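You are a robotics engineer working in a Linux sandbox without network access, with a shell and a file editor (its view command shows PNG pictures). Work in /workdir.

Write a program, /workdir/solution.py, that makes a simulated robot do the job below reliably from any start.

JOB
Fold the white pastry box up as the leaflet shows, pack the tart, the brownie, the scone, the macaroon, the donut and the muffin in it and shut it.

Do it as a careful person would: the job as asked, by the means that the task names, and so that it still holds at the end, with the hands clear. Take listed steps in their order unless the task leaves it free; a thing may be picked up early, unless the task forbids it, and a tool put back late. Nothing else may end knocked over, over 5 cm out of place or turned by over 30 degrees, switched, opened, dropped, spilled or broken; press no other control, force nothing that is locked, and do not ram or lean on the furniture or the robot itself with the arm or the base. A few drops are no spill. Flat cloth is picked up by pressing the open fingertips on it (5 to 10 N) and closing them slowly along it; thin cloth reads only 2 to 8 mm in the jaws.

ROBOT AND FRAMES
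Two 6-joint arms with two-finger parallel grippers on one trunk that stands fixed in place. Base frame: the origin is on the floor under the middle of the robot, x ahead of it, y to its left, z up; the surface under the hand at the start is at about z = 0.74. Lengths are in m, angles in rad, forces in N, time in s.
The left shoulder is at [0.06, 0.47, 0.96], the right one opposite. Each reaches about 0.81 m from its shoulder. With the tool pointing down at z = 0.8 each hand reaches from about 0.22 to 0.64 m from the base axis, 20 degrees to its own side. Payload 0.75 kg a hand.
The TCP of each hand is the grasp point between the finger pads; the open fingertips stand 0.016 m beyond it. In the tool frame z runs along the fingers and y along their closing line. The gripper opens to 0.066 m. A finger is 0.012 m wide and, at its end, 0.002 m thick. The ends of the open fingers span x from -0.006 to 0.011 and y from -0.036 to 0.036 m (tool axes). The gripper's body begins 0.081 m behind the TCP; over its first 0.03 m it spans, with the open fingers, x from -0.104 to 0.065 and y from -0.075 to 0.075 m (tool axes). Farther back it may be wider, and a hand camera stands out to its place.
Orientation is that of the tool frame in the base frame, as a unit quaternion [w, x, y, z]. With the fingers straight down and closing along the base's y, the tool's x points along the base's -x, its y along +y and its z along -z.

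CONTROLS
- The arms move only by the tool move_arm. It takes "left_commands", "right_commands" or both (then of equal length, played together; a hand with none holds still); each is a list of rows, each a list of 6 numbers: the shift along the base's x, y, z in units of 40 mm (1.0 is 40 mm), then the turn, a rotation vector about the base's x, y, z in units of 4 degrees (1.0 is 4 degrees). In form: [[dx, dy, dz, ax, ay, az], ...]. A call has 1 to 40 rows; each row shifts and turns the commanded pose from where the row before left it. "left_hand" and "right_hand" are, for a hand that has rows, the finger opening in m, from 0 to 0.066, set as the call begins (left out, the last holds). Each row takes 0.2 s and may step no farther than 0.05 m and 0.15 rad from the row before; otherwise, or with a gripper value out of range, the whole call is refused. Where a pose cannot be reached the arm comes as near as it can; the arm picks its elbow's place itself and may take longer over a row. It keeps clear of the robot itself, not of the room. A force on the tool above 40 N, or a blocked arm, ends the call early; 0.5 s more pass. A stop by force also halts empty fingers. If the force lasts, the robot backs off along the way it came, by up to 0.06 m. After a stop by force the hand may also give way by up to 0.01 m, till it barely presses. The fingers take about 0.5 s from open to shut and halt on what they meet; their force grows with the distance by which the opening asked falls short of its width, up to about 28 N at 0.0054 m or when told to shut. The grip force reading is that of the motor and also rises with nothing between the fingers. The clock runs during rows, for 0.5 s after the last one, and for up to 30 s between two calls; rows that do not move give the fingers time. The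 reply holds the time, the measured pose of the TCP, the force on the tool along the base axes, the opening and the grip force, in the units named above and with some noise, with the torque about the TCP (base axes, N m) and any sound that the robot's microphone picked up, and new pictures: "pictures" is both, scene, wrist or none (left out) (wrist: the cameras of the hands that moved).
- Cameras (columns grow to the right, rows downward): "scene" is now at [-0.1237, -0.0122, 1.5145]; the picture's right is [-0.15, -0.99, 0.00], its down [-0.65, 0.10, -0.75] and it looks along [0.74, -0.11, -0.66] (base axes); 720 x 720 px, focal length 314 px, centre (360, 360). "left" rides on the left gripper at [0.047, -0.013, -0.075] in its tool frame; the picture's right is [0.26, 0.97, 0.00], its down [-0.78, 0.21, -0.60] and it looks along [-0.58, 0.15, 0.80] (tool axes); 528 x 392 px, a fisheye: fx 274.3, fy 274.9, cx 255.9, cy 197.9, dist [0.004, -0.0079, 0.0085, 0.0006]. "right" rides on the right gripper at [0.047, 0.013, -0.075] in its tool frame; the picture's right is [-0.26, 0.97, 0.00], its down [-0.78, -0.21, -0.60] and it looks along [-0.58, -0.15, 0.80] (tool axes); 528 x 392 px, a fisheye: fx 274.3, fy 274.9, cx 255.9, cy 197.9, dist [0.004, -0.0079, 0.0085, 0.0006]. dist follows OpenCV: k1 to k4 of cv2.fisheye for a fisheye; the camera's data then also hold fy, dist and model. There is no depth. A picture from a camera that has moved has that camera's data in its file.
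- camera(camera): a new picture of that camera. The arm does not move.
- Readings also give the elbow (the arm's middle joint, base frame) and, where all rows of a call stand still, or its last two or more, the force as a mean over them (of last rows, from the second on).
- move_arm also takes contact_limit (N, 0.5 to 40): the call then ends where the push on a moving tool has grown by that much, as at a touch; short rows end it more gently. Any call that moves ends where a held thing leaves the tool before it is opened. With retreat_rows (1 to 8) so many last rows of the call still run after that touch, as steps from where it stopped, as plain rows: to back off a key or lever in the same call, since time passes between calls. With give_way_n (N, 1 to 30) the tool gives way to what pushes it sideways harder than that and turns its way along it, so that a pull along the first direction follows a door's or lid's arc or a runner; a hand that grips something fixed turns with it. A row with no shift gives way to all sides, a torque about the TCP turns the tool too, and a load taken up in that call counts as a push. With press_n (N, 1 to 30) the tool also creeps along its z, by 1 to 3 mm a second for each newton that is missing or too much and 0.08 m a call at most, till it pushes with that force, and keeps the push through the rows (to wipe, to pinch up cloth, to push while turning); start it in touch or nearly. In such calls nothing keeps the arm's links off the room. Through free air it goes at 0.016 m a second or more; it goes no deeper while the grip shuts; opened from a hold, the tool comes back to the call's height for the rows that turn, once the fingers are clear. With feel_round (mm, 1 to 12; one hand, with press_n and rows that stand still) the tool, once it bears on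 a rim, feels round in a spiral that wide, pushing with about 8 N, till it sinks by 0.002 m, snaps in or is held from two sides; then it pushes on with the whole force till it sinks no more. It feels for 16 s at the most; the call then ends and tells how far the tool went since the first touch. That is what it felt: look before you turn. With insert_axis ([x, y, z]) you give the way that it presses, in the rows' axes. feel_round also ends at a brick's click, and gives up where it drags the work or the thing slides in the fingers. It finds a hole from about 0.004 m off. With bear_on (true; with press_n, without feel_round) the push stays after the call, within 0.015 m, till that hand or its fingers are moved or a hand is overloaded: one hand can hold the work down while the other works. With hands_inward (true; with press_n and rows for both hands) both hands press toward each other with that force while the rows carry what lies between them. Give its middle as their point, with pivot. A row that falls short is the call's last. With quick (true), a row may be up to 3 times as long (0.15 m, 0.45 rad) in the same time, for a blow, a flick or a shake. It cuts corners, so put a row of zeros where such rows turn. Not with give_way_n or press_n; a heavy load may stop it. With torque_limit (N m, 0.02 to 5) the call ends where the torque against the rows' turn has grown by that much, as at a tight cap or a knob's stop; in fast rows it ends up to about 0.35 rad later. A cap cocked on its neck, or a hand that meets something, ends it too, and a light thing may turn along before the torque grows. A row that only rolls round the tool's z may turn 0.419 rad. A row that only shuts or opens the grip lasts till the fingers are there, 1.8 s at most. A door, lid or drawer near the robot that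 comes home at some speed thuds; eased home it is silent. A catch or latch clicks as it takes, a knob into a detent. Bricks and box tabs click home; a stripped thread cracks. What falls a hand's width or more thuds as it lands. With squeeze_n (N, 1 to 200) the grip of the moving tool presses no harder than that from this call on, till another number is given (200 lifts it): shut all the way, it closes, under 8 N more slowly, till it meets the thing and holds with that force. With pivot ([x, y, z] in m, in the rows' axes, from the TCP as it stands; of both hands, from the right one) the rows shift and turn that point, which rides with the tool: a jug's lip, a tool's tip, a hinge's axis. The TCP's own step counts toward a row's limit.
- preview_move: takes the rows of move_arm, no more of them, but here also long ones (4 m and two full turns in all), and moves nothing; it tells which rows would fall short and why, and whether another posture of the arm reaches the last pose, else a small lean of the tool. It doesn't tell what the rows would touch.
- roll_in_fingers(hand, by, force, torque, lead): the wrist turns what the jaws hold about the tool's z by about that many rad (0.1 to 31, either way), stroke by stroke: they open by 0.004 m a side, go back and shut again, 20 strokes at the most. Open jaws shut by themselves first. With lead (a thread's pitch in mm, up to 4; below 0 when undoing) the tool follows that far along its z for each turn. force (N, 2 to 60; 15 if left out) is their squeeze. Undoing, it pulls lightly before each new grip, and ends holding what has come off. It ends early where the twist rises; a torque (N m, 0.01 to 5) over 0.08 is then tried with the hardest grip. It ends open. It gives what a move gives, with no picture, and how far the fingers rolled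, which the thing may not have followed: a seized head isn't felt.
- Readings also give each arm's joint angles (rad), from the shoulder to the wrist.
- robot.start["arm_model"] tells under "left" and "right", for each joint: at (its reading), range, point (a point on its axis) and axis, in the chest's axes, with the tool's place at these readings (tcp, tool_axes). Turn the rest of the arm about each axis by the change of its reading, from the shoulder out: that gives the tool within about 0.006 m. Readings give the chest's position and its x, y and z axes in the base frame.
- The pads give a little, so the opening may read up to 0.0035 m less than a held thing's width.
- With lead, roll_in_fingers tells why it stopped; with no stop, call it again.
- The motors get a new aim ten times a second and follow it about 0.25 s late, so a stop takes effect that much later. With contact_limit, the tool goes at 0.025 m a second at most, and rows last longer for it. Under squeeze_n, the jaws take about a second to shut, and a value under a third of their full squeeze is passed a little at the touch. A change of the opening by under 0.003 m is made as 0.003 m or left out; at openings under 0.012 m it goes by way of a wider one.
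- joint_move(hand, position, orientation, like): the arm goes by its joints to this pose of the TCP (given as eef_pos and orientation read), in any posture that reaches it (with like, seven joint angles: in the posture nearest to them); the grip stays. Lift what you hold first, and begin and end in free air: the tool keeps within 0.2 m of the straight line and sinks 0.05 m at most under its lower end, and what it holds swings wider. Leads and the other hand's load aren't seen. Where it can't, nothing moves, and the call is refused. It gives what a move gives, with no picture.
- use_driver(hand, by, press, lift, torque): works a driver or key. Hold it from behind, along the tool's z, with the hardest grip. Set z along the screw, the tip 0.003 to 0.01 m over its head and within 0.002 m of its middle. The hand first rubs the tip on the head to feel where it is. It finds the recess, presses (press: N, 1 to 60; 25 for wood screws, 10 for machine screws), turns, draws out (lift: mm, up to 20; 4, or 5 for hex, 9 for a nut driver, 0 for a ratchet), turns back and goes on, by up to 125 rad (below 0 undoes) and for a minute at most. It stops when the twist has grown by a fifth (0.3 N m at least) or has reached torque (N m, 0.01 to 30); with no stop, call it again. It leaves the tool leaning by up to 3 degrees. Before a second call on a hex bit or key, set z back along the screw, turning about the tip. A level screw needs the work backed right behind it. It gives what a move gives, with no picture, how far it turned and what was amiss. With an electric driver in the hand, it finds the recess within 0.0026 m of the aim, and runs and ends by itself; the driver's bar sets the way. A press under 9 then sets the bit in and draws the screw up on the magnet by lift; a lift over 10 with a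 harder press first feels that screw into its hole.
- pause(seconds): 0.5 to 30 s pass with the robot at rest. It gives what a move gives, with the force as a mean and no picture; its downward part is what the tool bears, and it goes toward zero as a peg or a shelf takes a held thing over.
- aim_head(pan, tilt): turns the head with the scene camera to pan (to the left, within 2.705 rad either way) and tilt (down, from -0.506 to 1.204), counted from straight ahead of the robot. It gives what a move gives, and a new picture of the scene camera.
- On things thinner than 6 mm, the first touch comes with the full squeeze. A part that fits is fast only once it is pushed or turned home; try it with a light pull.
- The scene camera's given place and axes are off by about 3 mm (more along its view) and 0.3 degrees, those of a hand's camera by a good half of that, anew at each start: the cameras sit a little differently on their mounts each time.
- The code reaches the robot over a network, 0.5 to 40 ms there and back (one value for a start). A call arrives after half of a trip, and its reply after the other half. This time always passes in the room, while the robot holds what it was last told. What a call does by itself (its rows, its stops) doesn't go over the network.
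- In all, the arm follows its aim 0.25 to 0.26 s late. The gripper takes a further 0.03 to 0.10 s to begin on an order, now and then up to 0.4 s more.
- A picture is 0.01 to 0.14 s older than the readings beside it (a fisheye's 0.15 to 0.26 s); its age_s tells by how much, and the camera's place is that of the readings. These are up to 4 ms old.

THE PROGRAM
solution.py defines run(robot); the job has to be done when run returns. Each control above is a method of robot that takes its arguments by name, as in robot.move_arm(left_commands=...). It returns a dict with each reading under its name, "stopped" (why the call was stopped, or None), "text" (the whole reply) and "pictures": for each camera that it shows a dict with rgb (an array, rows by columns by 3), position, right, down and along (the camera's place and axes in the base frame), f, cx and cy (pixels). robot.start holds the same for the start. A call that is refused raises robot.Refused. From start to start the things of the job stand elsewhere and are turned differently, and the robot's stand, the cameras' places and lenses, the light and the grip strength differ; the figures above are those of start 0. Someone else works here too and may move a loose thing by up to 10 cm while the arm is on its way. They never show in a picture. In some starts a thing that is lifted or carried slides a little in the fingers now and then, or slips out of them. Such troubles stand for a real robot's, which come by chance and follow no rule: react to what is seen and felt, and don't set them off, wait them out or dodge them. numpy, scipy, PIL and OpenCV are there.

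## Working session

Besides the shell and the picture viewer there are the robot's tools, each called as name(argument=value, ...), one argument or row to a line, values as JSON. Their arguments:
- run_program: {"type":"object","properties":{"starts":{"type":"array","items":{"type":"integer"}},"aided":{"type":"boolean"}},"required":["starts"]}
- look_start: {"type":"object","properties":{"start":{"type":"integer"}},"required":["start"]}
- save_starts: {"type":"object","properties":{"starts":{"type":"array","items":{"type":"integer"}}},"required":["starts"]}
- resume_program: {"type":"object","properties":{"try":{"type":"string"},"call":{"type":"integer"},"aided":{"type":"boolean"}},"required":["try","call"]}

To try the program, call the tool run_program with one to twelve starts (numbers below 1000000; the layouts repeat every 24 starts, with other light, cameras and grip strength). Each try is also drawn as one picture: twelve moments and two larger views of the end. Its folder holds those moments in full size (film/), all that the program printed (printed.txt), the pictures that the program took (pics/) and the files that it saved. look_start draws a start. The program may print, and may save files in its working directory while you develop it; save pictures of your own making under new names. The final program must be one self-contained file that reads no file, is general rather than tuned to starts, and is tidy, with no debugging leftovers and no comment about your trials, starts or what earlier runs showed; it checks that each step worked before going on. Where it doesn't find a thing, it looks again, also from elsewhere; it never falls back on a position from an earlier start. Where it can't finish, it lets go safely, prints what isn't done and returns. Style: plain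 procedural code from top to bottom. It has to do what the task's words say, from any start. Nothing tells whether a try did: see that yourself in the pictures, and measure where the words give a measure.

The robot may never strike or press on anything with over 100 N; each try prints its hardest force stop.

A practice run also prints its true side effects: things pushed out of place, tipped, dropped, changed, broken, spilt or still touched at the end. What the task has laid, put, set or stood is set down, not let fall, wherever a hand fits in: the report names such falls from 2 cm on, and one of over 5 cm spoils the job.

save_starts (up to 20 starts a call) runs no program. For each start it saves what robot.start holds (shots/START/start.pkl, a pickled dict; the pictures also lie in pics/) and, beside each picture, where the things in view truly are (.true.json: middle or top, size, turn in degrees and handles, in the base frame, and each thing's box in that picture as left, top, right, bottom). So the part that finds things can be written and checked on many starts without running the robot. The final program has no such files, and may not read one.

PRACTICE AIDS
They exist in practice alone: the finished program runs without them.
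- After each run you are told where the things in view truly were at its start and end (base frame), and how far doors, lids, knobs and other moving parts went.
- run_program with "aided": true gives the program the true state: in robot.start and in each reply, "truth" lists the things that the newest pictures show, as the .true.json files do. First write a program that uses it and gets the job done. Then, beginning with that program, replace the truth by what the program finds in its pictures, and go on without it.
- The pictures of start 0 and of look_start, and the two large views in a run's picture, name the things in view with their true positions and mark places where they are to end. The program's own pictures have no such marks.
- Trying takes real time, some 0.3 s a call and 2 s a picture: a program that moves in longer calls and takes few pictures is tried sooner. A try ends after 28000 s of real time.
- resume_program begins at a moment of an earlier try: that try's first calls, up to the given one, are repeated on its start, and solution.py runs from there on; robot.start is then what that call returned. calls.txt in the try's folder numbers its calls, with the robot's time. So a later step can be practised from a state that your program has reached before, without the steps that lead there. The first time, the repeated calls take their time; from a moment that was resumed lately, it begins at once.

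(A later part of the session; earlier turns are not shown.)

```bash
cd /workdir; ls dev | tail -80; wc -l dev/p[0-9]_*.py; cat dev/p7_fold.py
```

```text
base.py
dbg.py
dbg_old.py
e0.py
e1.py
e10.py
e11.py
e12.py
e13.py
e14.py
e15.py
e16.py
e17.py
e18.py
e19.py
e2.py
e20.py
e21.py
e22.py
e23.py
e24.py
e25.py
e26.py
e27.py
e28.py
e3.py
e30.py
e31.py
e32.py
e33.py
e34.py
e35.py
e36.py
e4.py
e5.py
e6.py
e7.py
e8.py
e9.py
kin.py
p1_core.py
p2_model.py
p3_room.py
p4_move.py
p5_plan.py
p6_hold.py
p7_fold.py
p8_lid.py
p9_pack.py
state.py
x4_plan.py
x5_hold.py
x6_fold.py
x7_lid.py
   193 dev/p1_core.py
   373 dev/p2_model.py
   147 dev/p3_room.py
   236 dev/p4_move.py
   261 dev/p5_plan.py
   331 dev/p6_hold.py
   372 dev/p7_fold.py
   228 dev/p8_lid.py
   416 dev/p9_pack.py
  2557 total
# ---------------------------------------------------------------- working at a crease
# A spot is a place on a crease with a way to stand over it: the jaws close across the crease, `finger`
# is the outer one, and the tool leans along the crease. Depths run inward from the crease, heights up
# from the table; a tilt leans the hand's body inward.

def crease_spot(name, offset, finger, lean):
    _, crease, reach, _ = PANELS[name]
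    inward = -box_way(*reach)
    along = np.cross(inward, UP)
    tool = turn(inward, lean) @ tool_axes(np.arctan2(along[1], along[0]) + (np.pi if finger > 0 else 0))
    return {'at': box_point(*crease) + offset * along, 'inward': inward, 'along': along, 'tool': tool, 'finger': finger}


def inner_tip(spot, opening):
    """The inner fingertip in the tool frame; the outer one for an opening below zero."""
    return lowest_corner(spot['tool'], -spot['finger'] * opening / 2)


def inner_pose(spot, depth, height, tilt, opening):
    tool = turn(-spot['along'], tilt) @ spot['tool']
    return tip_pose(spot['at'] + depth * spot['inward'] + height * UP, tool, inner_tip(spot, opening))


def outer_pose(spot, depth, height, tilt, opening):
    return inner_pose(spot, depth, height, tilt, -opening)


def tip_heights(hand, spot):
    """Heights of the inner and the outer fingertip over the table."""
    return np.array([tip_now(hand, inner_tip(spot, s * jaws(hand)[0]))[2] - TABLE for s in (1, -1)])


def tip_depth(hand, spot):
    return (tip_now(hand, inner_tip(spot, jaws(hand)[0])) - spot['at']) @ spot['inward']


def pin(hand, spot, depth, height, tilt, opening, force, share=1.0, shove=0.0, degrees=4.0, **options):
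    """Press with the inner fingertip, which bears `share` of the force; the outer one bears the rest.
    The hand also shoves inward with so many newtons."""
    push = pressing(1.0, inner_tip(spot, (2 * share - 1) * opening), shove * spot['inward'] - force * UP)
    move({hand: [inner_pose(spot, depth, height, tilt, opening)]}, push={hand: push}, step=0.004, degrees=degrees, **options)


def check_jaws(hand, what, low=0.0004, high=0.003):
    if not low <= jaws(hand)[0] <= high:
        raise Mishap(f'{what} is not in the jaws')


def grasp_card(hand, pose, what, *limits):
    move({hand: [pose]}, step=0.01)
    set_jaws(hand, 0.0, rows=4)
    check_jaws(hand, what, *limits)


def spring_back(degrees):
    """The angle a crease keeps after it was bent this far."""
    return max(0.0, 0.55 * (degrees - 12))


# ---------------------------------------------------------------- the side walls

SIDES = ('side+', 'side-')
SWEEP_OPENING = 0.03


def twisted_spot(name, option, degrees):
    spot = crease_spot(name, *option)
    return dict(spot, tool=turn(UP, degrees) @ spot['tool'])


def lift_need(name):
    return need('left', product(np.arange(-0.08, 0.081, 0.02), (1, -1), (0, 6, -6, 12, -12)),
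                lambda *option: [inner_pose(crease_spot(name, *option), 0.008, 0.0, tilt, OPEN) for tilt in (-4, 12, 28)],
                lambda offset, finger, lean: (offset / 0.2) ** 2 + (lean / 12) ** 2)


def land(spot):
    """Touch the card with the inner fingertip and the table with the outer one, and slide that one up against the
    wall's edge. Returns the heights at which the inner and the outer one touched."""
    move({'left': [inner_pose(spot, 0.008, 0.009, 2, OPEN)]}, step=0.006)
    pin('left', spot, 0.008, 0.0, 2, OPEN, 10, wait=1)
    inner = tip_heights('left', spot)[0]
    move({'left': [inner_pose(spot, 0.008, 0.011, -4.5, OPEN)]}, step=0.004, touching=('left',))
    pin('left', spot, 0.008, 0.004, -4.5, OPEN, 8, share=0, wait=1)
    outer, aim = tip_heights('left', spot)[1], OPEN - WALL + 0.002
    for shove in (4, 8, 12):
        pin('left', spot, aim, 0.004, -4.5, OPEN, 8, share=0, shove=shove, wait=1)
        if tip_depth('left', spot) > aim - 0.001:
            break
    return np.array([inner, outer])


def pinch_up(spot, touch):
    """Pin the floor with the inner fingertip, squeeze the wall's edge with the outer one and tilt the hand.
    Returns the angle at which the wall was last felt between the fingers."""
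    tilt, depth = -np.degrees((touch[0] - touch[1]) / OPEN) - 0.2, tip_depth('left', spot)
    for _ in range(3):
        pin('left', spot, depth, touch[0], tilt, OPEN, 22, share=0.6, degrees=1, wait=1)
        error = np.diff(tip_heights('left', spot) - touch)[0]
        if -0.0006 < error < 0.0003:
            break
        tilt -= np.degrees(error / OPEN)
    shift_aim('left', np.outer([1, 1, 0, 0, 0], 0.001 * spot['inward']), squeeze_n=4.5, left_hand=WALL - 0.004)
    depth, reached = tip_depth('left', spot), 0.0
    for tilt, dwell in ((8, 35), (13, 0), (19, 0), (27, 0)):
        pin('left', spot, depth + 0.001, touch[0], tilt, jaws('left')[0], 22, wait=dwell)
        opening, force = jaws('left')
        if force < 1.5 or opening < WALL - 0.002:
            break
        reached = np.degrees(np.arcsin(np.clip((tip_heights('left', spot)[1] - touch[1]) / WALL, 0, 1)))
    move({'left': [inner_pose(spot, depth, 0.008, tilt, jaws('left')[0])]}, touching=('left',), step=0.004, wait=1)
    move({'left': [inner_pose(spot, 0.008, 0.018, 0, OPEN)]}, grip={'left': OPEN}, squeeze_n=200, look=True)
    return reached


def lift_side(name):
    """Pinch a side wall off the table till a fingertip fits under its edge. After a miss the jaws are twisted a little."""
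    rest('right')
    misses = 0
    for number in range(6):
        option, twist = settle(lift_need(name)), (0, -3, 3)[misses % 3]
        pose = inner_pose(twisted_spot(name, option, twist), 0.008, 0.018, 0, OPEN)
        if not number or distance_to('left', pose) > 0.035:
            approach('left', pose, OPEN)
        spot, before = twisted_spot(name, option, twist), crease_angle(name)
        felt = pinch_up(spot, land(spot))
        misses += felt < 3
        set_creases({name: max(before, spring_back(felt))}, 0.05)
        look_close('left')
        if crease_angle(name) > (10 if number < 3 else 7.5):
            return
    raise Mishap('the side wall stays on the table')


def sweep_pose(spot, angle, bite, tilt):
    """The outer finger carries a wall at this angle, with the wall's edge `bite` above the fingertip."""
    angle, lean = np.radians(angle), np.radians(min(-tilt, 90 - angle))
    height = max(WALL * np.sin(angle) - bite * np.cos(lean) + CARD, 0.002)
    return outer_pose(spot, bite * np.sin(lean) - WALL * np.cos(angle), height, tilt, SWEEP_OPENING)


def sweep_need(name):
    """The finger is best set near the front, where the other hand holds the box against its push."""
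    front = -PANELS[name][2][0]
    return need('left', product(front * np.array([0.075, 0.05, 0.025, 0.0]), (1, -1), range(-40, 41, 10), (-18, -12)),
                lambda *option: [sweep_pose(crease_spot(name, *option[:3]), angle, 0.012, option[3]) for angle in (0, 90, 150)],
                lambda offset, finger, lean, tilt: (front * offset / 0.075 - 1) ** 2 * 0.7 + (lean / 55) ** 2 + ((tilt + 18) / 25) ** 2,
                SWEEP_OPENING)


def sweep_over(spot, tilt, start):
    """Get the outer finger under a wall's edge, carry the wall over, press it down and let it spring back.
    Returns whether it went nearly flat."""
    finger, bite = inner_tip(spot, -SWEEP_OPENING), np.clip(WALL * np.sin(np.radians(start)), 0.004, 0.014)
    tcp, tool = sweep_pose(spot, start, bite, tilt)
    move({'left': [(tcp - 0.009 * spot['inward'], tool)]}, push={'left': pressing(2, finger)}, step=0.006, wait=1)
    move({'left': [(tcp, tool)]}, push={'left': pressing(5, finger, spot['inward'])}, step=0.003, wait=1)
    rising = [sweep_pose(spot, angle, bite + 0.002, tilt) for angle in np.arange(start + 8, max(60, start + 9), 8)]
    move({'left': rising}, push={'left': pressing(4, finger, spot['inward'])}, step=0.012)
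    poses = [sweep_pose(spot, angle, 0.014, tilt) for angle in range(70, 161, 10)]
    move({'left': poses[int(max(0, start - 55) / 10):]}, touching=('left',), step=0.012)
    for _ in range(10):
        height = tip_heights('left', spot)[1]
        if height < 0.0095:
            break
        angle = 183 - np.degrees(np.arcsin(np.clip((height - 0.002) / 0.042, 0, 1)))
        move({'left': [sweep_pose(spot, angle, 0.011, tilt)]}, push={'left': pressing(25, finger)}, wait=8)
    flat = tip_heights('left', spot)[1] < 0.014
    move({'left': poses[-2::-1] + [raised(poses[0], 0.09)]}, touching=('left',), step=0.015, look=True)
    return flat


def fold_side(name):
    if crease_angle(name) < 7.5:
        lift_side(name)
    *option, tilt = hold_for(sweep_need(name), FRONT_HOLDS)
    spot, start = crease_spot(name, *option), crease_angle(name)
    tcp, tool = sweep_pose(spot, start, 0.0, tilt)
    approach('left', (tcp - 0.01 * spot['inward'] + 0.012 * UP, tool), SWEEP_OPENING)
    flat = sweep_over(crease_spot(name, *option), tilt, start)
    ears = family(name)[1:]
    outcomes = [dict(zip([name] + ears, angles)) for angles in ((90, -41, -41), (45, 0, 0), (25, 0, 0), (start / 2, 0, 0))]
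    if judge('left', outcomes) != 0 or not flat:
        raise Mishap('the side wall does not stand')


def side_needs(name, more=()):
    return [lift_need(name)] + with_holder([sweep_need(name), *more], FRONT_HOLDS)


def easier_side():
    """The side wall for which the flat blank can be placed better."""
    find_pastries()
    return min(SIDES, key=lambda name: best_place(side_needs(name), False, np.zeros(len(state['loose']), bool))[0])


# ---------------------------------------------------------------- the ears

EARS = ('back ear-', 'front ear-', 'front ear+', 'back ear+')
EAR_PINCH = ((0.034, 0.044), (0.0, 0.046), (-0.014, 0.04), (-0.024, 0.03), (-0.03, 0.018), (-0.034, 0.003))


def ear_pose(name, flip, lean, angle, height=0.036, slant=4):
    """The jaws hold an ear, bent by this angle, near its free end; the side wall is held nearly upright."""
    end, inward = box_way(*PANELS[name][2]), -box_way(*PANELS[PANELS[name][0]][2])
    swing = turn(np.cross(inward, UP), slant) @ turn(np.cross(end, inward), angle)
    tool = tool_axes(np.arctan2(end[1], end[0]) + flip * np.pi, end, lean)
    hinge = box_point(0, 0, CARD) + EAR_Y * end - SIDE_X * inward
    return tip_pose(hinge + swing @ (0.04 * end + height * UP), swing @ tool)


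def ear_need(name):
    return need('left', product((0, 1), range(-20, 21, 5)), lambda *option: [ear_pose(name, *option, angle) for angle in range(-30, 151, 30)],
                lambda flip, lean: (lean / 30) ** 2, 0.02)


def fold_ear(name):
    """Take an ear by its faces and turn it in, well past the square."""
    option = hold_for(ear_need(name), FRONT_HOLDS)
    start = np.clip(crease_angle(name), -30, 90)
    approach('left', ear_pose(name, *option, start, 0.07), 0.055)
    try:
        grasp_card('left', ear_pose(name, *option, start), 'the ear')
        move({'left': [ear_pose(name, *option, angle) for angle in np.arange(152, start, -8)[::-1]]}, degrees=8.2, touching=('left',), wait=2)
        check_jaws('left', 'the ear')
    except Mishap:
        let_go()
        approach('left', ear_pose(name, *option, 30, 0.1), OPEN)
        judge('left', [{name: angle} for angle in (-41, -10, 20, 50, 78)])
        raise
    move({'left': [ear_pose(name, *option, angle, slant=(angle - 112) / 8) for angle in range(144, 79, -8)]}, degrees=8.2, touching=('left',))
    set_jaws('left', 0.025)
    move({'left': [ear_pose(name, *option, 80, 0.075, 0)]})
    set_creases({name: 78})


def squeeze_pose(name, finger, lean, beyond, opening, height=0.03):
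    """The outer finger lies outside a side wall, `beyond` the crease of one of its ears."""
    side = PANELS[name][0]
    spot = crease_spot(side, (EAR_Y + beyond) * PANELS[name][2][1] * PANELS[side][2][0], finger, lean)
    return outer_pose(spot, -0.001 - min(opening / 8, 0.003), height, 0, opening)


def squeeze_need(name):
    return need('left', product((1, -1), range(-20, 21, 10)), lambda *option: [squeeze_pose(name, *option, *step) for step in EAR_PINCH[::2]],
                lambda finger, lean: (lean / 30) ** 2, 0.04)


def squeeze_ear(name):
    """Press a back ear flat against its side wall, so that it springs back no farther than the box's end."""
    option = hold_for(squeeze_need(name), FRONT_HOLDS)
    approach('left', squeeze_pose(name, *option, *EAR_PINCH[0], 0.075), EAR_PINCH[0][1])
    for beyond, opening in EAR_PINCH:
        move({'left': [squeeze_pose(name, *option, beyond, opening)]}, grip={'left': opening}, touching=('left',), step=0.01, wait=1)
    set_jaws('left', 0.0, rows=10)
    check_jaws('left', 'the ear', 0.0022, 0.01)
    for beyond, opening in EAR_PINCH[-3:0:-1]:
        move({'left': [squeeze_pose(name, *option, beyond, opening)]}, grip={'left': opening}, touching=('left',), step=0.01)
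    move({'left': [squeeze_pose(name, *option, 0.02, 0.046, height) for height in (0.03, 0.075)]})
    set_creases({name: 95})


def ear_needs():
    return [ear_need(name) for name in EARS] + [squeeze_need(name) for name in EARS[::3]]


# ---------------------------------------------------------------- the front wall
# Paths: depth and height of a fingertip, and for the roll also the tilt and the opening.

FRONT_LIFT = 12
RAISE_PATH = ((-0.115, 0.012), (-0.088, 0.012), (-0.078, 0.035), (-0.06, 0.053), (-0.035, 0.064), (-0.002, 0.066))
ROLL_PATH = ((-0.1, 0.046, -30, 0.02), (-0.08, 0.052, -30, 0.02), (-0.06, 0.072, -30, 0.02), (-0.036, 0.086, -30, 0.02),
             (-0.02, 0.09, -30, 0.046), (0.0, 0.092, -30, 0.046), (0.019, 0.087, -30, 0.046), (0.031, 0.076, -30, 0.046),
             (0.0375, 0.064, -30, 0.046), (0.038, 0.054, -26, 0.045), (0.033, 0.039, -20, 0.038), (0.028, 0.032, -16, 0.032),
             (0.023, 0.027, -12, 0.026), (0.017, 0.023, -8, 0.02), (0.011, 0.021, -5, 0.013),
             (0.024, 0.018, -3, 0.03), (0.024, 0.005, -3, 0.03))


def side_grasp(sign, y, flip, lean, lift, height=0.028):
    """The jaws hold a side wall while the box's front is lifted by so many degrees about its back crease."""
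    pose = tip_pose(box_point(sign * SIDE_X, y, height), tool_axes(box_heading(90 + 180 * flip), box_way(0, -1), lean))
    return turned_pose(pose, box_point(0, END_Y), turn(box_way(-1, 0), lift))


def front_need(poses_of, opening, keep_off=None):
    """The right hand works at the front crease; `poses_of` gives its poses for a spot."""
    return need('right', product((0.0, 0.012, -0.012), (1, -1), range(-40, 41, 10)), lambda *option: poses_of(crease_spot('front', *option)),
                lambda offset, finger, lean: (offset / 0.12) ** 2 + (lean / 55) ** 2, opening, keep_off)


def raise_poses(spot, path=RAISE_PATH):
    rise = 2 * END_Y * np.sin(np.radians(FRONT_LIFT))
    return [outer_pose(spot, depth + 0.004, height + rise, -25, SWEEP_OPENING) for depth, height in path]


def raise_needs():
    grasp = need('left', product((-1, 1), (0.0, 0.025), (0, 1), (25, 15, 35)),
                 lambda *option: [side_grasp(*option, lift) for lift in (0, FRONT_LIFT)],
                 lambda sign, y, flip, lean: ((lean - 25) / 40) ** 2 + 4 * y, 0.01)
    return [front_need(raise_poses, SWEEP_OPENING), grasp]


def raise_front():
    """The left hand lifts the box's front by a side wall; the right one gets a finger under the front wall and stands it up."""
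    needs = raise_needs()
    option, grasp = settle(*needs), insist(needs[1])
    approach('left', side_grasp(*grasp, 0, 0.07), 0.04)
    grasp_card('left', side_grasp(*grasp, 0), 'the side wall')
    state['arm']['left']['holds'] = 'wall'
    approach('right', raise_poses(crease_spot('front', *option), [(-0.125, 0.02)])[0], SWEEP_OPENING)
    spot = crease_spot('front', *option)
    poses = raise_poses(spot)
    move({'right': raise_poses(spot, [(-0.125, 0.012)])})
    move({'left': [side_grasp(*grasp, lift) for lift in (4, 8, FRONT_LIFT)]}, step=0.008, touching=('left',))
    move({'right': poses[:2]}, step=0.008, touching=('right',))
    move({'right': poses[2:]}, push={'right': pressing(2, inner_tip(spot, -SWEEP_OPENING), spot['inward'])}, step=0.008, wait=8)
    move({'right': raise_poses(spot, ((-0.03, 0.085), (-0.06, 0.11), (-0.1, 0.11)))})
    move({'left': [side_grasp(*grasp, lift) for lift in (8, 4, 0)]}, step=0.008, touching=('left',))
    set_jaws('left', 0.03)
    state['arm']['left']['holds'] = None
    move({'left': [side_grasp(*grasp, 0, 0.08)]})
    move({'right': raise_poses(spot, [(-0.11, 0.07)])}, look=True)
    judge('right', [{'front': angle} for angle in (36, 18, 0)])
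    if crease_angle('front') < 25:
        raise Mishap('the front wall stays down')


def roll_poses(spot):
    return [inner_pose(spot, *step) for step in ROLL_PATH]


def roll_need():
    return front_need(lambda spot: roll_poses(spot)[::2] + [outer_pose(spot, 0.0, 0.0, 0, 0.007)], 0.04)


def press_tabs_home(option, squeeze):
    """Squeeze the rolled wall lightly and stroke it downward, so that its tabs slide into their slots."""
    move({'right': [outer_pose(crease_spot('front', *option), -0.009, 0.02, 0, 0.024)]}, grip={'right': 0.024}, squeeze_n=200, step=0.004)
    spot = crease_spot('front', *option)
    move({'right': [outer_pose(spot, -0.0012, 0.02, 0, 0.007)]}, grip={'right': 0.0}, squeeze_n=squeeze, wait=7, touching=('right',))
    move({'right': [outer_pose(spot, -0.0012, 0.008, 0, 0.007)]}, push={'right': pressing(2 * squeeze)}, step=0.002, wait=3)


def roll_front():
    """The inner finger rolls the inner wall over the ears while the outer one keeps the front wall upright."""
    if crease_angle('front') < 25:
        raise_front()
    option, clicks = hold_for(roll_need(), FLOOR_HOLDS), state['clicks']
    approach('right', inner_pose(crease_spot('front', *option), -0.11, 0.085, -30, 0.02), 0.02, height=0.11)
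    spot = crease_spot('front', *option)
    for pose, (_, height, _, opening) in zip(roll_poses(spot), ROLL_PATH[:-2]):
        push = pressing(2.5, inner_tip(spot, opening), spot['inward'] if height > 0.07 else -UP)
        move({'right': [pose]}, grip={'right': opening}, push={'right': push}, step=0.008, wait=1)
    move({'right': roll_poses(spot)[-2:]}, grip={'right': 0.03}, touching=('right',), step=0.004, wait=1)
    for opening in (0.02, 0.012, 0.0):
        move({'right': [outer_pose(spot, -0.002, 0.005, -3, opening)]}, grip={'right': opening}, touching=('right',), wait=5)
    for squeeze in (7, 10, 14):
        if state['clicks'] < clicks + 2:
            press_tabs_home(option, squeeze)
    move({'right': [outer_pose(spot, -0.012, height, 0, 0.03) for height in (0.015, 0.03, 0.09)]}, grip={'right': 0.03}, squeeze_n=200,
         touching=('right',), step=0.01, look=True)
    if state['clicks'] == clicks:
        judge('right', [dict(zip(family('front'), angles)) for angles in ((40, 0, 10), (42, 10, 40), (45, 35, 55), (90, 74, 105))])
        raise Mishap('the tabs did not click home')
    set_creases({'front': 90, 'top': 88, 'inner': 92}, 0.005)
    set_creases(dict.fromkeys(SIDES + EARS[1:3], 90), 0.005)


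def front_needs():
    return raise_needs() + with_holder([roll_need()], FLOOR_HOLDS)
```

```bash
cd /workdir; cat dev/e36.py; cat dev/e35.py; cat mke.sh st.sh lg.sh
```

```text
def flick(name,squeeze=6,force=22,rate=8,top=(27,),shove=0,first=0.5,share=0.6):
    option=settle(lift_need(name))
    pose=inner_pose(crease_spot(name,*option),0.008,0.018,0,OPEN)
    if distance_to('left',pose)>0.035: approach('left',pose,OPEN)
    spot=crease_spot(name,*option)
    touch=land(spot)
    tilt, depth = -np.degrees((touch[0] - touch[1]) / OPEN) - 0.2, tip_depth('left', spot)
    for _ in range(3):
        pin('left', spot, depth, touch[0], tilt, OPEN, force, share=share, degrees=1, wait=1)
        error = np.diff(tip_heights('left', spot) - touch)[0]
        if -0.0006 < error < 0.0003: break
        tilt -= np.degrees(error / OPEN)
    shift_aim('left', np.outer([1, 1, 0, 0, 0], 0.001 * spot['inward']), squeeze_n=squeeze, left_hand=WALL - 0.004)
    out='%s %s sq%.1f F%d r%d touch %.1f/%.1f D%.0f z%.1f/%.1f w%.1f/%.1f:'%(name,option,squeeze,force,rate,*(touch*1000),depth*1000,*(tip_heights('left', spot)*1000),jaws('left')[0]*1000,jaws('left')[1])
    depth=tip_depth('left', spot)
    for tilt,r in [(first,4)]+[(t,rate) for t in top]:
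        pin('left', spot, depth + 0.001, touch[0], tilt, jaws('left')[0], force, degrees=r, shove=shove)
        out+=' %.1f(%.1f/%.1f D%.0f Fi%.0f Fz%.0f)'%(np.degrees(np.arcsin((tip_heights('left', spot)[1] - touch[1]) / WALL)),jaws('left')[0]*1000,jaws('left')[1],tip_depth('left',spot)*1000,np.dot(state['reply']['left_ft_force'],spot['inward']),state['reply']['left_ft_force'][2])
        if jaws('left')[1]<1.5 or jaws('left')[0]<0.05: out+=' LOST'; break
    move({'left': [inner_pose(spot, depth, 0.008, tilt, jaws('left')[0])]}, touching=('left',), step=0.004, wait=1)
    move({'left': [inner_pose(spot, 0.008, 0.018, 0, OPEN)]}, grip={'left': OPEN}, squeeze_n=200, look=True)
    a=true_angles(state['reply']).get(name,-9); set_creases({name:max(a,0)},0.05); look_close('left')
    print('TRIAL',out,'SET',a); return a
def flicks(robot,names,variants):
    def go():
        load_state(robot); rest('right')
        for name in names:
            for v in variants:
                if flick(name,**v)>0.9: break
    guarded(go)
def run(robot):
    def go():
        load_state(robot); rest('right')
        flick('side-',squeeze=13,force=28,top=(10,14,18,22,27),rate=4,shove=5)
        flick('side+',squeeze=19,force=29,top=(10,14,18,22,27),rate=4,shove=6)
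    guarded(go)
#!/bin/bash
./mk.sh $(cd dev; ls p[0-9]_*.py) dbg.py state.py "$@"
#!/bin/bash
# st.sh run_dir call -> dev/state.py
python - "$1" "$2" <<'P'
import sys,base64,glob
f=glob.glob(f'/workdir/runs/{sys.argv[1]}*/state_{sys.argv[2]}.pkl')[0]
open('/workdir/dev/state.py','w').write('BLOB=%r\n'%base64.b64encode(open(f,'rb').read()).decode())
print(f)
P
#!/bin/bash
# lg.sh run_start [from call] [to call] [extra grep -v pattern] [width]
python - "$@" <<'P'
import sys,re,glob
a=sys.argv[1:]; f=glob.glob('/workdir/runs/%s*/printed.txt'%a[0])[0]
lo,hi=int(a[1]) if len(a)>1 else 0,int(a[2]) if len(a)>2 and int(a[2]) else 99999
skip=a[3] if len(a)>3 else 'look_over|look_close|check_jaws| settle| hold '; w=int(a[4]) if len(a)>4 else 150
c=0
for l in open(f):
    m=re.match(r'\s*(?:==|!!)?\s*(\d+) ',l)
    if m: c=int(m.group(1))
    if l.strip() and lo<=c<=hi and not (skip and re.search(skip,l)): print(l.strip()[:w])
P
```

```bash
cd /workdir; cat dev/p1_core.py; cat dev/p4_move.py
```

```text
"""Fold the white pastry box, pack the six pastries and shut the lid."""
from itertools import product

import cv2
import numpy as np
from scipy.ndimage import map_coordinates
from scipy.optimize import least_squares
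from scipy.spatial.transform import Rotation

HANDS = ('left', 'right')
TABLE = 0.74
CARD = 0.0015
UP = np.array([0.0, 0.0, 1.0])

state = {}


class Mishap(Exception):
    """A step went wrong and may be tried again."""


class GiveUp(Exception):
    """A step cannot be finished; the text says which."""


# ---------------------------------------------------------------- geometry

def turn(axis, degrees):
    return cv2.Rodrigues(unit(axis) * np.radians(degrees))[0]


def about_z(a):
    c, s = np.cos(a), np.sin(a)
    return np.array([[c, -s, 0.0], [s, c, 0.0], [0.0, 0.0, 1.0]])


def about_y(a):
    c, s = np.cos(a), np.sin(a)
    return np.array([[c, 0.0, s], [0.0, 1.0, 0.0], [-s, 0.0, c]])


def rotvec(matrix):
    return Rotation.from_matrix(matrix).as_rotvec()


def from_rotvec(vector):
    return Rotation.from_rotvec(vector).as_matrix()


def unit(v):
    v = np.asarray(v, float)
    return v / np.maximum(np.linalg.norm(v, axis=-1, keepdims=True), 1e-12)


def other(hand):
    return HANDS[1 - HANDS.index(hand)]


def wrap(angle):
    return (angle + np.pi) % (2 * np.pi) - np.pi


# ---------------------------------------------------------------- arm kinematics

SHOULDER = {'left': np.array([0.06, 0.47, 0.96]), 'right': np.array([0.06, -0.47, 0.96])}
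JOINT_SIGN = {'left': np.array([-1, 1, 1, -1, 1, -1]), 'right': np.ones(6)}
UPPER_ARM, ELBOW_BEND, FOREARM, WRIST_TO_TCP = 0.30594, 0.1974, 0.3, 0.1998
JOINT_LOW = np.array([-3.0, -1.78, 0.2, -3.0, -1.8, -3.0])
JOINT_HIGH = np.array([3.0, 1.17, 3.05, 3.0, 2.15, 3.0])


def chain(hand, q):
    """Tool position and axes, and a point on and the direction of each joint's axis."""
    waist = about_z(q[0])
    shoulder = SHOULDER[hand]
    elbow = shoulder + UPPER_ARM * (waist @ about_y(q[1] + ELBOW_BEND))[:, 2]
    forearm = waist @ about_y(q[1] + q[2])
    wrist = elbow + FOREARM * forearm[:, 2]
    rolled = forearm @ about_z(q[3])
    tool = rolled @ about_y(q[4]) @ about_z(q[5])
    points = np.array([shoulder, shoulder, elbow, wrist, wrist, wrist])
    axes = np.array([waist[:, 2], waist[:, 1], waist[:, 1], forearm[:, 2], rolled[:, 1], tool[:, 2]])
    return wrist + WRIST_TO_TCP * tool[:, 2], tool, points, axes


def forward(hand, q):
    return chain(hand, q)[:2]


def jacobian(hand, q):
    tcp, _, points, axes = chain(hand, q)
    return np.vstack([np.cross(axes, tcp - points).T, axes.T])


def inverse(hand, tcp, tool, near=None):
    """Joint angles for a pose; the wrist is bent the way that lies nearest to `near`."""
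    w = tcp - WRIST_TO_TCP * tool[:, 2] - SHOULDER[hand]
    d = min(np.linalg.norm(w), UPPER_ARM + FOREARM - 1e-5)
    lean = np.arctan2(np.hypot(w[0], w[1]), w[2])
    a = np.arccos((UPPER_ARM ** 2 + d * d - FOREARM ** 2) / (2 * UPPER_ARM * d))
    b = np.arccos((FOREARM ** 2 + d * d - UPPER_ARM ** 2) / (2 * FOREARM * d))
    waist, shoulder = np.arctan2(w[1], w[0]), lean - a - ELBOW_BEND
    m = (about_z(waist) @ about_y(lean + b)).T @ tool
    q = np.array([waist, shoulder, lean + b - shoulder, np.arctan2(m[1, 2], m[0, 2]),
                  np.arccos(np.clip(m[2, 2], -1, 1)), np.arctan2(m[2, 1], -m[2, 0])])
    if near is None:
        return q
    options = [near + wrap(x - near) for x in (q, q + [0, 0, 0, np.pi, -2 * q[4], np.pi])]
    return min(options, key=lambda x: np.abs(x - near).sum())


def gravity_torque(hand, q):
    _, tool, points, axes = chain(hand, q)
    shoulder, elbow, wrist = points[0], points[2], points[3]
    weights = ((7.8, 0.4 * shoulder + 0.6 * elbow, 2), (2.9, 0.6 * elbow + 0.4 * wrist, 3),
               (4.9, 0.15 * elbow + 0.85 * wrist, 4), (7.8, wrist + 0.1 * tool[:, 2], 6))
    torque = np.zeros(6)
    for weight, centre, joints in weights:
        arm = centre - points[:joints]
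        torque[:joints] += weight * (arm[:, 0] * axes[:joints, 1] - arm[:, 1] * axes[:joints, 0])
    return torque


def read_joints(reply, hand):
    w, x, y, z = reply[hand + '_orientation']
    near = np.array(reply[hand + '_joint angles'])[[0, 1, 3, 4, 5, 6]] * JOINT_SIGN[hand]
    return inverse(hand, np.array(reply[hand + '_eef_pos']), Rotation.from_quat([x, y, z, w]).as_matrix(), near)


# ---------------------------------------------------------------- cameras

def make_view(reply, camera):
    picture = reply['pictures'][camera]
    view = {'camera': camera, 'rgb': picture['rgb'].astype(np.float32),
            'focal': np.array([picture['f'], picture.get('fy', picture['f'])]),
            'centre': np.array([picture['cx'], picture['cy']]),
            'dist': picture.get('dist'),
            'pos': np.array(picture['position']),
            'axes': np.array([picture['right'], picture['down'], picture['along']]),
            'joints': {hand: read_joints(reply, hand) for hand in HANDS},
            'opening': {hand: reply[hand + '_grip_width'] for hand in HANDS}}
    view['given'] = (view['pos'], view['axes'])
    return view


def to_pixels(view, points):
    c = (np.asarray(points) - view['pos']) @ view['axes'].T
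    if view['dist'] is None:
        return view['centre'] + view['focal'] * c[..., :2] / np.maximum(c[..., 2:], 1e-3)
    r = np.maximum(np.hypot(c[..., 0], c[..., 1]), 1e-9)
    t = np.minimum(np.arctan2(r, c[..., 2]), 1.6)
    k = view['dist']
    bent = t * (1 + t ** 2 * (k[0] + t ** 2 * (k[1] + t ** 2 * (k[2] + t ** 2 * k[3]))))
    return view['centre'] + view['focal'] * c[..., :2] * (bent / r)[..., None]


def to_rays(view, pixels):
    n = (np.asarray(pixels, float) - view['centre']) / view['focal']
    if view['dist'] is None:
        return unit(np.concatenate([n, np.ones_like(n[..., :1])], -1)) @ view['axes']
    bent = np.maximum(np.linalg.norm(n, axis=-1, keepdims=True), 1e-9)
    k, t = view['dist'], bent
    for _ in range(6):
        t = bent / (1 + t ** 2 * (k[0] + t ** 2 * (k[1] + t ** 2 * (k[2] + t ** 2 * k[3]))))
    return np.concatenate([n / bent * np.sin(t), np.cos(t)], -1) @ view['axes']


def on_level(view, pixels, z):
    rays = to_rays(view, pixels)
    return view['pos'] + rays * (z - view['pos'][2]) / np.minimum(rays[..., 2:], -1e-3)


def sample(image, pixels, order=1):
    return map_coordinates(image, [pixels[..., 1], pixels[..., 0]], order=order)


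def picture_normals(view, points, along, outward):
    """Pixels of edge points, and unit normals of the edges in the picture that point outward."""
    pixels = to_pixels(view, points)
    normals = unit(to_pixels(view, points + 0.0005 * along) - pixels)[:, ::-1] * [1, -1]
    side = ((to_pixels(view, points + 0.0005 * outward) - pixels) * normals).sum(1)
    return pixels, normals * np.where(side < 0, -1, 1)[:, None]


def peak(scores, offsets):
    """Place and height of the highest score of each row, and whether it lies inside the row."""
    best = scores.argmax(1)
    k = np.clip(best, 1, scores.shape[1] - 2)
    rows = np.arange(len(k))
    before, here, after = scores[rows, k - 1], scores[rows, k], scores[rows, k + 1]
    bend = np.minimum(before - 2 * here + after, -1e-6)
    return offsets[k] + np.clip(0.5 * (before - after) / bend, -1, 1) * (offsets[1] - offsets[0]), here, best == k

# ---------------------------------------------------------------- moving the arms
# The joints sag and stick. Each command is therefore led by the sag, and by the friction band
# in the direction of travel; both are trimmed from what free moves really did.

SAG = np.array([0.0, 0.0038, 0.0017, 0.0, 0.02, 0.0])
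BAND_FIXED = np.array([0.0025, 0.004, 0.007, 0.0025, 0.0025, 0.0025])
BAND_PER_LOAD = np.array([0.0, 0.002, 0.0, 0.0, 0.0, 0.0])
STIFFNESS = np.array([150.0, 265.0, 230.0, 50.0, 130.0, 20.0])
TIP = np.array([0.004, 0.0, 0.016])
OPEN = 0.066


def start_arms(robot):
    state['robot'], state['reply'], state['arm'], state['clicks'] = robot, robot.start, {}, 0
    for hand in HANDS:
        state['arm'][hand] = {'q': read_joints(robot.start, hand), 'opening': OPEN, 'holds': None, 'trim': np.zeros((6, 2)),
                              'doubt': np.tile(np.diag([0.004 ** 2, 0.002 ** 2]), (6, 1, 1))}
        state['arm'][hand]['doubt'][1, 1, 1] = 0.004 ** 2
        forget_aim(hand)


def forget_aim(hand):
    """After a stop the robot holds each arm where it is; the command is then known only roughly."""
    arm = state['arm'][hand]
    arm['aim'] = forward(hand, arm['q'] - 0.85 * SAG * gravity_torque(hand, arm['q']))
    arm['goal'], arm['push'], arm['exact'] = pose_now(hand), np.zeros(6), False
    arm['trim'][:, 0] = 0
    arm['doubt'][:, 0, 0] += 0.006 ** 2


def fix_aim(hand):
    """Give a hand in free air its present command anew, so that this is known exactly."""
    arm = state['arm'][hand]
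    x, y, z, w = Rotation.from_matrix(arm['aim'][1]).as_quat()
    take_reply(state['robot'].joint_move(hand=hand, position=arm['aim'][0].tolist(), orientation=[w, x, y, z],
                                         like=list(state['reply'][hand + '_joint angles'])))
    arm['goal'], arm['exact'] = pose_now(hand), True
    arm['trim'][:, 0] = 0
    arm['doubt'][:, 0, :] = arm['doubt'][:, :, 0] = 0
    arm['doubt'][:, 0, 0] = 0.004 ** 2


def pose_now(hand):
    return true_pose(hand, state['arm'][hand]['q'])


def tip_now(hand, point=TIP):
    tcp, tool = pose_now(hand)
    return tcp + tool @ point


def tool_axes(heading, toward=None, lean=0.0):
    """Fingers down with the camera facing `heading` (rad), then tipped by `lean` degrees toward a direction."""
    tool = about_z(heading) @ np.diag([-1.0, 1.0, -1.0])
    return tool if not lean else turn(np.cross(toward, UP), lean) @ tool


def tip_pose(place, tool, point=TIP):
    """The pose that puts a point of the tool at a place."""
    return np.asarray(place) - tool @ point, tool


def fill_in(start, poses, step, degrees):
    rows = []
    for tcp, tool in poses:
        swing = rotvec(tool @ start[1].T)
        tip0, tip1 = start[0] + start[1] @ TIP, tcp + tool @ TIP
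        n = max(1, int(np.ceil(max(np.linalg.norm(tip1 - tip0) / step, np.degrees(np.linalg.norm(swing)) / degrees) - 1e-6)))
        for k in range(1, n + 1):
            rows.append(tip_pose(tip0 + (tip1 - tip0) * k / n, from_rotvec(swing * k / n) @ start[1]))
        start = (tcp, tool)
    return rows


def pressing(force, point=TIP, way=-UP):
    """A push of so many newtons along a direction, given at a point of the tool."""
    return np.r_[force * np.asarray(way, float), point]


def push_torque(hand, q, push):
    lever = forward(hand, q)[1] @ push[3:]
    return jacobian(hand, q).T @ np.r_[push[:3], np.cross(lever, push[:3])]


def sag_and_band(hand, q, torque=0.0):
    load, trim = gravity_torque(hand, q), state['arm'][hand]['trim']
    band = BAND_FIXED + BAND_PER_LOAD * np.abs(load - torque) + trim[:, 1]
    return trim[:, 0] - SAG * load + torque / STIFFNESS, np.maximum(band, 0.001)


def plan_rows(hand, poses, push):
    """Rows that make the arm pass through the poses while its push changes to `push`;
    and for each row its joints, travel sides and aim."""
    arm = state['arm'][hand]
    q, aim = arm['q'], arm['aim']
    lead, band = sag_and_band(hand, q, push_torque(hand, q, arm['push']))
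    side = np.clip((inverse(hand, *aim, q) - q - lead) / band, -1, 1)
    plan = []
    for k, (tcp, tool) in enumerate(poses):
        wanted = joints_for(hand, tcp, tool, q)
        side = np.clip(side + (wanted - q) / (0.004 if push[:3].any() else 0.0015), -1, 1)
        q = wanted
        share = min(1.0, (k + 1) / min(3, len(poses)))
        lead, band = sag_and_band(hand, q, share * push_torque(hand, q, push) + (1 - share) * push_torque(hand, q, arm['push']))
        target = forward(hand, q + lead + side * band)
        shift, swing = target[0] - aim[0], rotvec(target[1] @ aim[1].T)
        scale = min(1.0, 0.048 / max(np.linalg.norm(shift), 1e-9), 0.145 / max(np.linalg.norm(swing), 1e-9))
        row = np.round(np.r_[shift / 0.04, np.degrees(swing) / 4] * scale, 3)
        aim = (aim[0] + row[:3] * 0.04, from_rotvec(np.radians(row[3:] * 4)) @ aim[1])
        plan.append((row.tolist(), q, side, aim))
    return plan


def learn_friction(hand, wanted, side):
    arm = state['arm'][hand]
    for j in np.flatnonzero(np.abs(side) > 0.9):
        h = np.array([1.0, side[j]])
        gain = arm['doubt'][j] @ h / (h @ arm['doubt'][j] @ h + 0.004 ** 2)
        arm['trim'][j] += gain * np.clip(wanted[j] - arm['q'][j], -0.03, 0.03)
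        arm['doubt'][j] -= np.outer(gain, h @ arm['doubt'][j])


def take_reply(reply):
    state['reply'] = reply
    state['clicks'] += reply['text'].count('click')
    for hand in HANDS:
        if hand + '_eef_pos' in reply:
            state['arm'][hand]['q'] = read_joints(reply, hand)
    return reply


def move(paths, grip=None, push=None, step=0.022, degrees=5.0, touching=(), wait=0, look=False, **options):
    """Take the hands in `paths` through their poses. `push` holds what hands press with, `touching`
    names others that may bear on something."""
    push = {hand: (push or {}).get(hand, np.zeros(6)) for hand in paths}
    poses = {hand: fill_in(state['arm'][hand]['goal'], path, step, degrees) for hand, path in paths.items()}
    count = max(len(p) for p in poses.values()) + wait + (1 if look else 0)
    poses = {hand: p + p[-1:] * (count - len(p)) for hand, p in poses.items()}
    plans = {hand: plan_rows(hand, p, push[hand]) for hand, p in poses.items()}
    for hand, opening in (grip or {}).items():
        options[hand + '_hand'] = state['arm'][hand]['opening'] = opening
    for first in range(0, count, 40):
        last = min(first + 40, count)
        rows = {hand + '_commands': [entry[0] for entry in plan[first:last]] for hand, plan in plans.items()}
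        reply = take_reply(state['robot'].move_arm(pictures='wrist' if look and last == count else 'none', **rows, **options))
        for hand, plan in plans.items():
            arm = state['arm'][hand]
            arm['aim'], arm['goal'], arm['push'] = plan[last - 1][3], poses[hand][last - 1], push[hand]
            arm['doubt'][:, 0, 0] += 0.0007 ** 2 + 0.003 ** 2 * min(1.0, np.abs(plan[last - 1][1] - plan[first][1])[:3].sum())
        state['moved'] = reply
        if reply['stopped']:
            take_stop(paths)
            rest = {hand: p[min(range(first, last), key=lambda k: distance_to(hand, p[k])):] for hand, p in poses.items()}
            return move(rest, None, push, step, degrees, touching, 0, look, **options)
        if 'out of reach' in reply['text']:
            touching = HANDS
            for hand in paths:
                state['arm'][hand]['exact'] = False
                if distance_to(hand, state['arm'][hand]['goal']) > 0.025:
                    forget_aim(hand)
                    raise Mishap('a pose was out of reach')
    for hand, plan in plans.items():
        if hand not in touching and not push[hand][:3].any():
            learn_friction(hand, *plan[-1][1:3])


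def distance_to(hand, pose):
    tcp, tool = pose_now(hand)
    return np.linalg.norm(tcp - pose[0]) + 0.05 * np.linalg.norm(tool - pose[1])


def take_stop(moved):
    """Card that leaves the jaws stops the robot and does no harm: a hand that held the box down presses again.
    Any other stop is a mishap."""
    before = {hand: dict(state['arm'][hand]) for hand in HANDS}
    for hand in HANDS:
        forget_aim(hand)
    if 'left the tool' not in state['reply']['stopped'] or any(before[hand]['holds'] == 'pastry' for hand in HANDS):
        raise Mishap(state['reply']['stopped'])
    for hand in HANDS:
        if hand not in moved and before[hand]['push'][:3].any():
            move({hand: [before[hand]['goal']]}, push={hand: before[hand]['push']}, step=0.004, wait=2)


def shift_aim(hand, shifts, **options):
    """Plain rows: the command shifts by these vectors, with nothing added for sag or friction."""
    rows = [np.round(np.r_[np.asarray(shift) / 0.04, 0, 0, 0], 3).tolist() for shift in shifts]
    arm = state['arm'][hand]
    reply = take_reply(state['robot'].move_arm(**{hand + '_commands': rows}, **options))
    arm['aim'], arm['goal'] = (arm['aim'][0] + np.sum(rows, 0)[:3] * 0.04, arm['aim'][1]), pose_now(hand)
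    arm['opening'] = options.get(hand + '_hand', arm['opening'])
    if reply['stopped']:
        take_stop([hand])


def set_jaws(hand, opening, squeeze=200, rows=3):
    shift_aim(hand, np.zeros((rows, 3)), squeeze_n=squeeze, **{hand + '_hand': opening})


def jaws(hand):
    return state['reply'][hand + '_grip_width'], state['reply'][hand + '_finger_force']


def is_pressing(hand):
    return bool(state['arm'][hand]['push'][:3].any())


def snapshot(camera):
    reply = dict(state['reply'], **state['robot'].camera(camera=camera))
    return make_view(take_reply(reply), camera)


def hand_view(hand):
    """The picture that came with the last move."""
    return make_view(state['moved'], hand)


def box_point(x, y, z=0.0):
    """A place given in the box frame, z from the table."""
    box = state['x'][BOX]
    return about_z(box[2]) @ [x, y, z] + [box[0], box[1], TABLE]


def box_way(x, y, z=0.0):
    return about_z(state['x'][BOX[2]]) @ np.array([x, y, z], float)


def in_box(place):
    box = state['x'][BOX]
    return (np.asarray(place) - [box[0], box[1], TABLE]) @ about_z(box[2])


def box_heading(degrees):
    return state['x'][BOX[2]] + np.radians(degrees)
```

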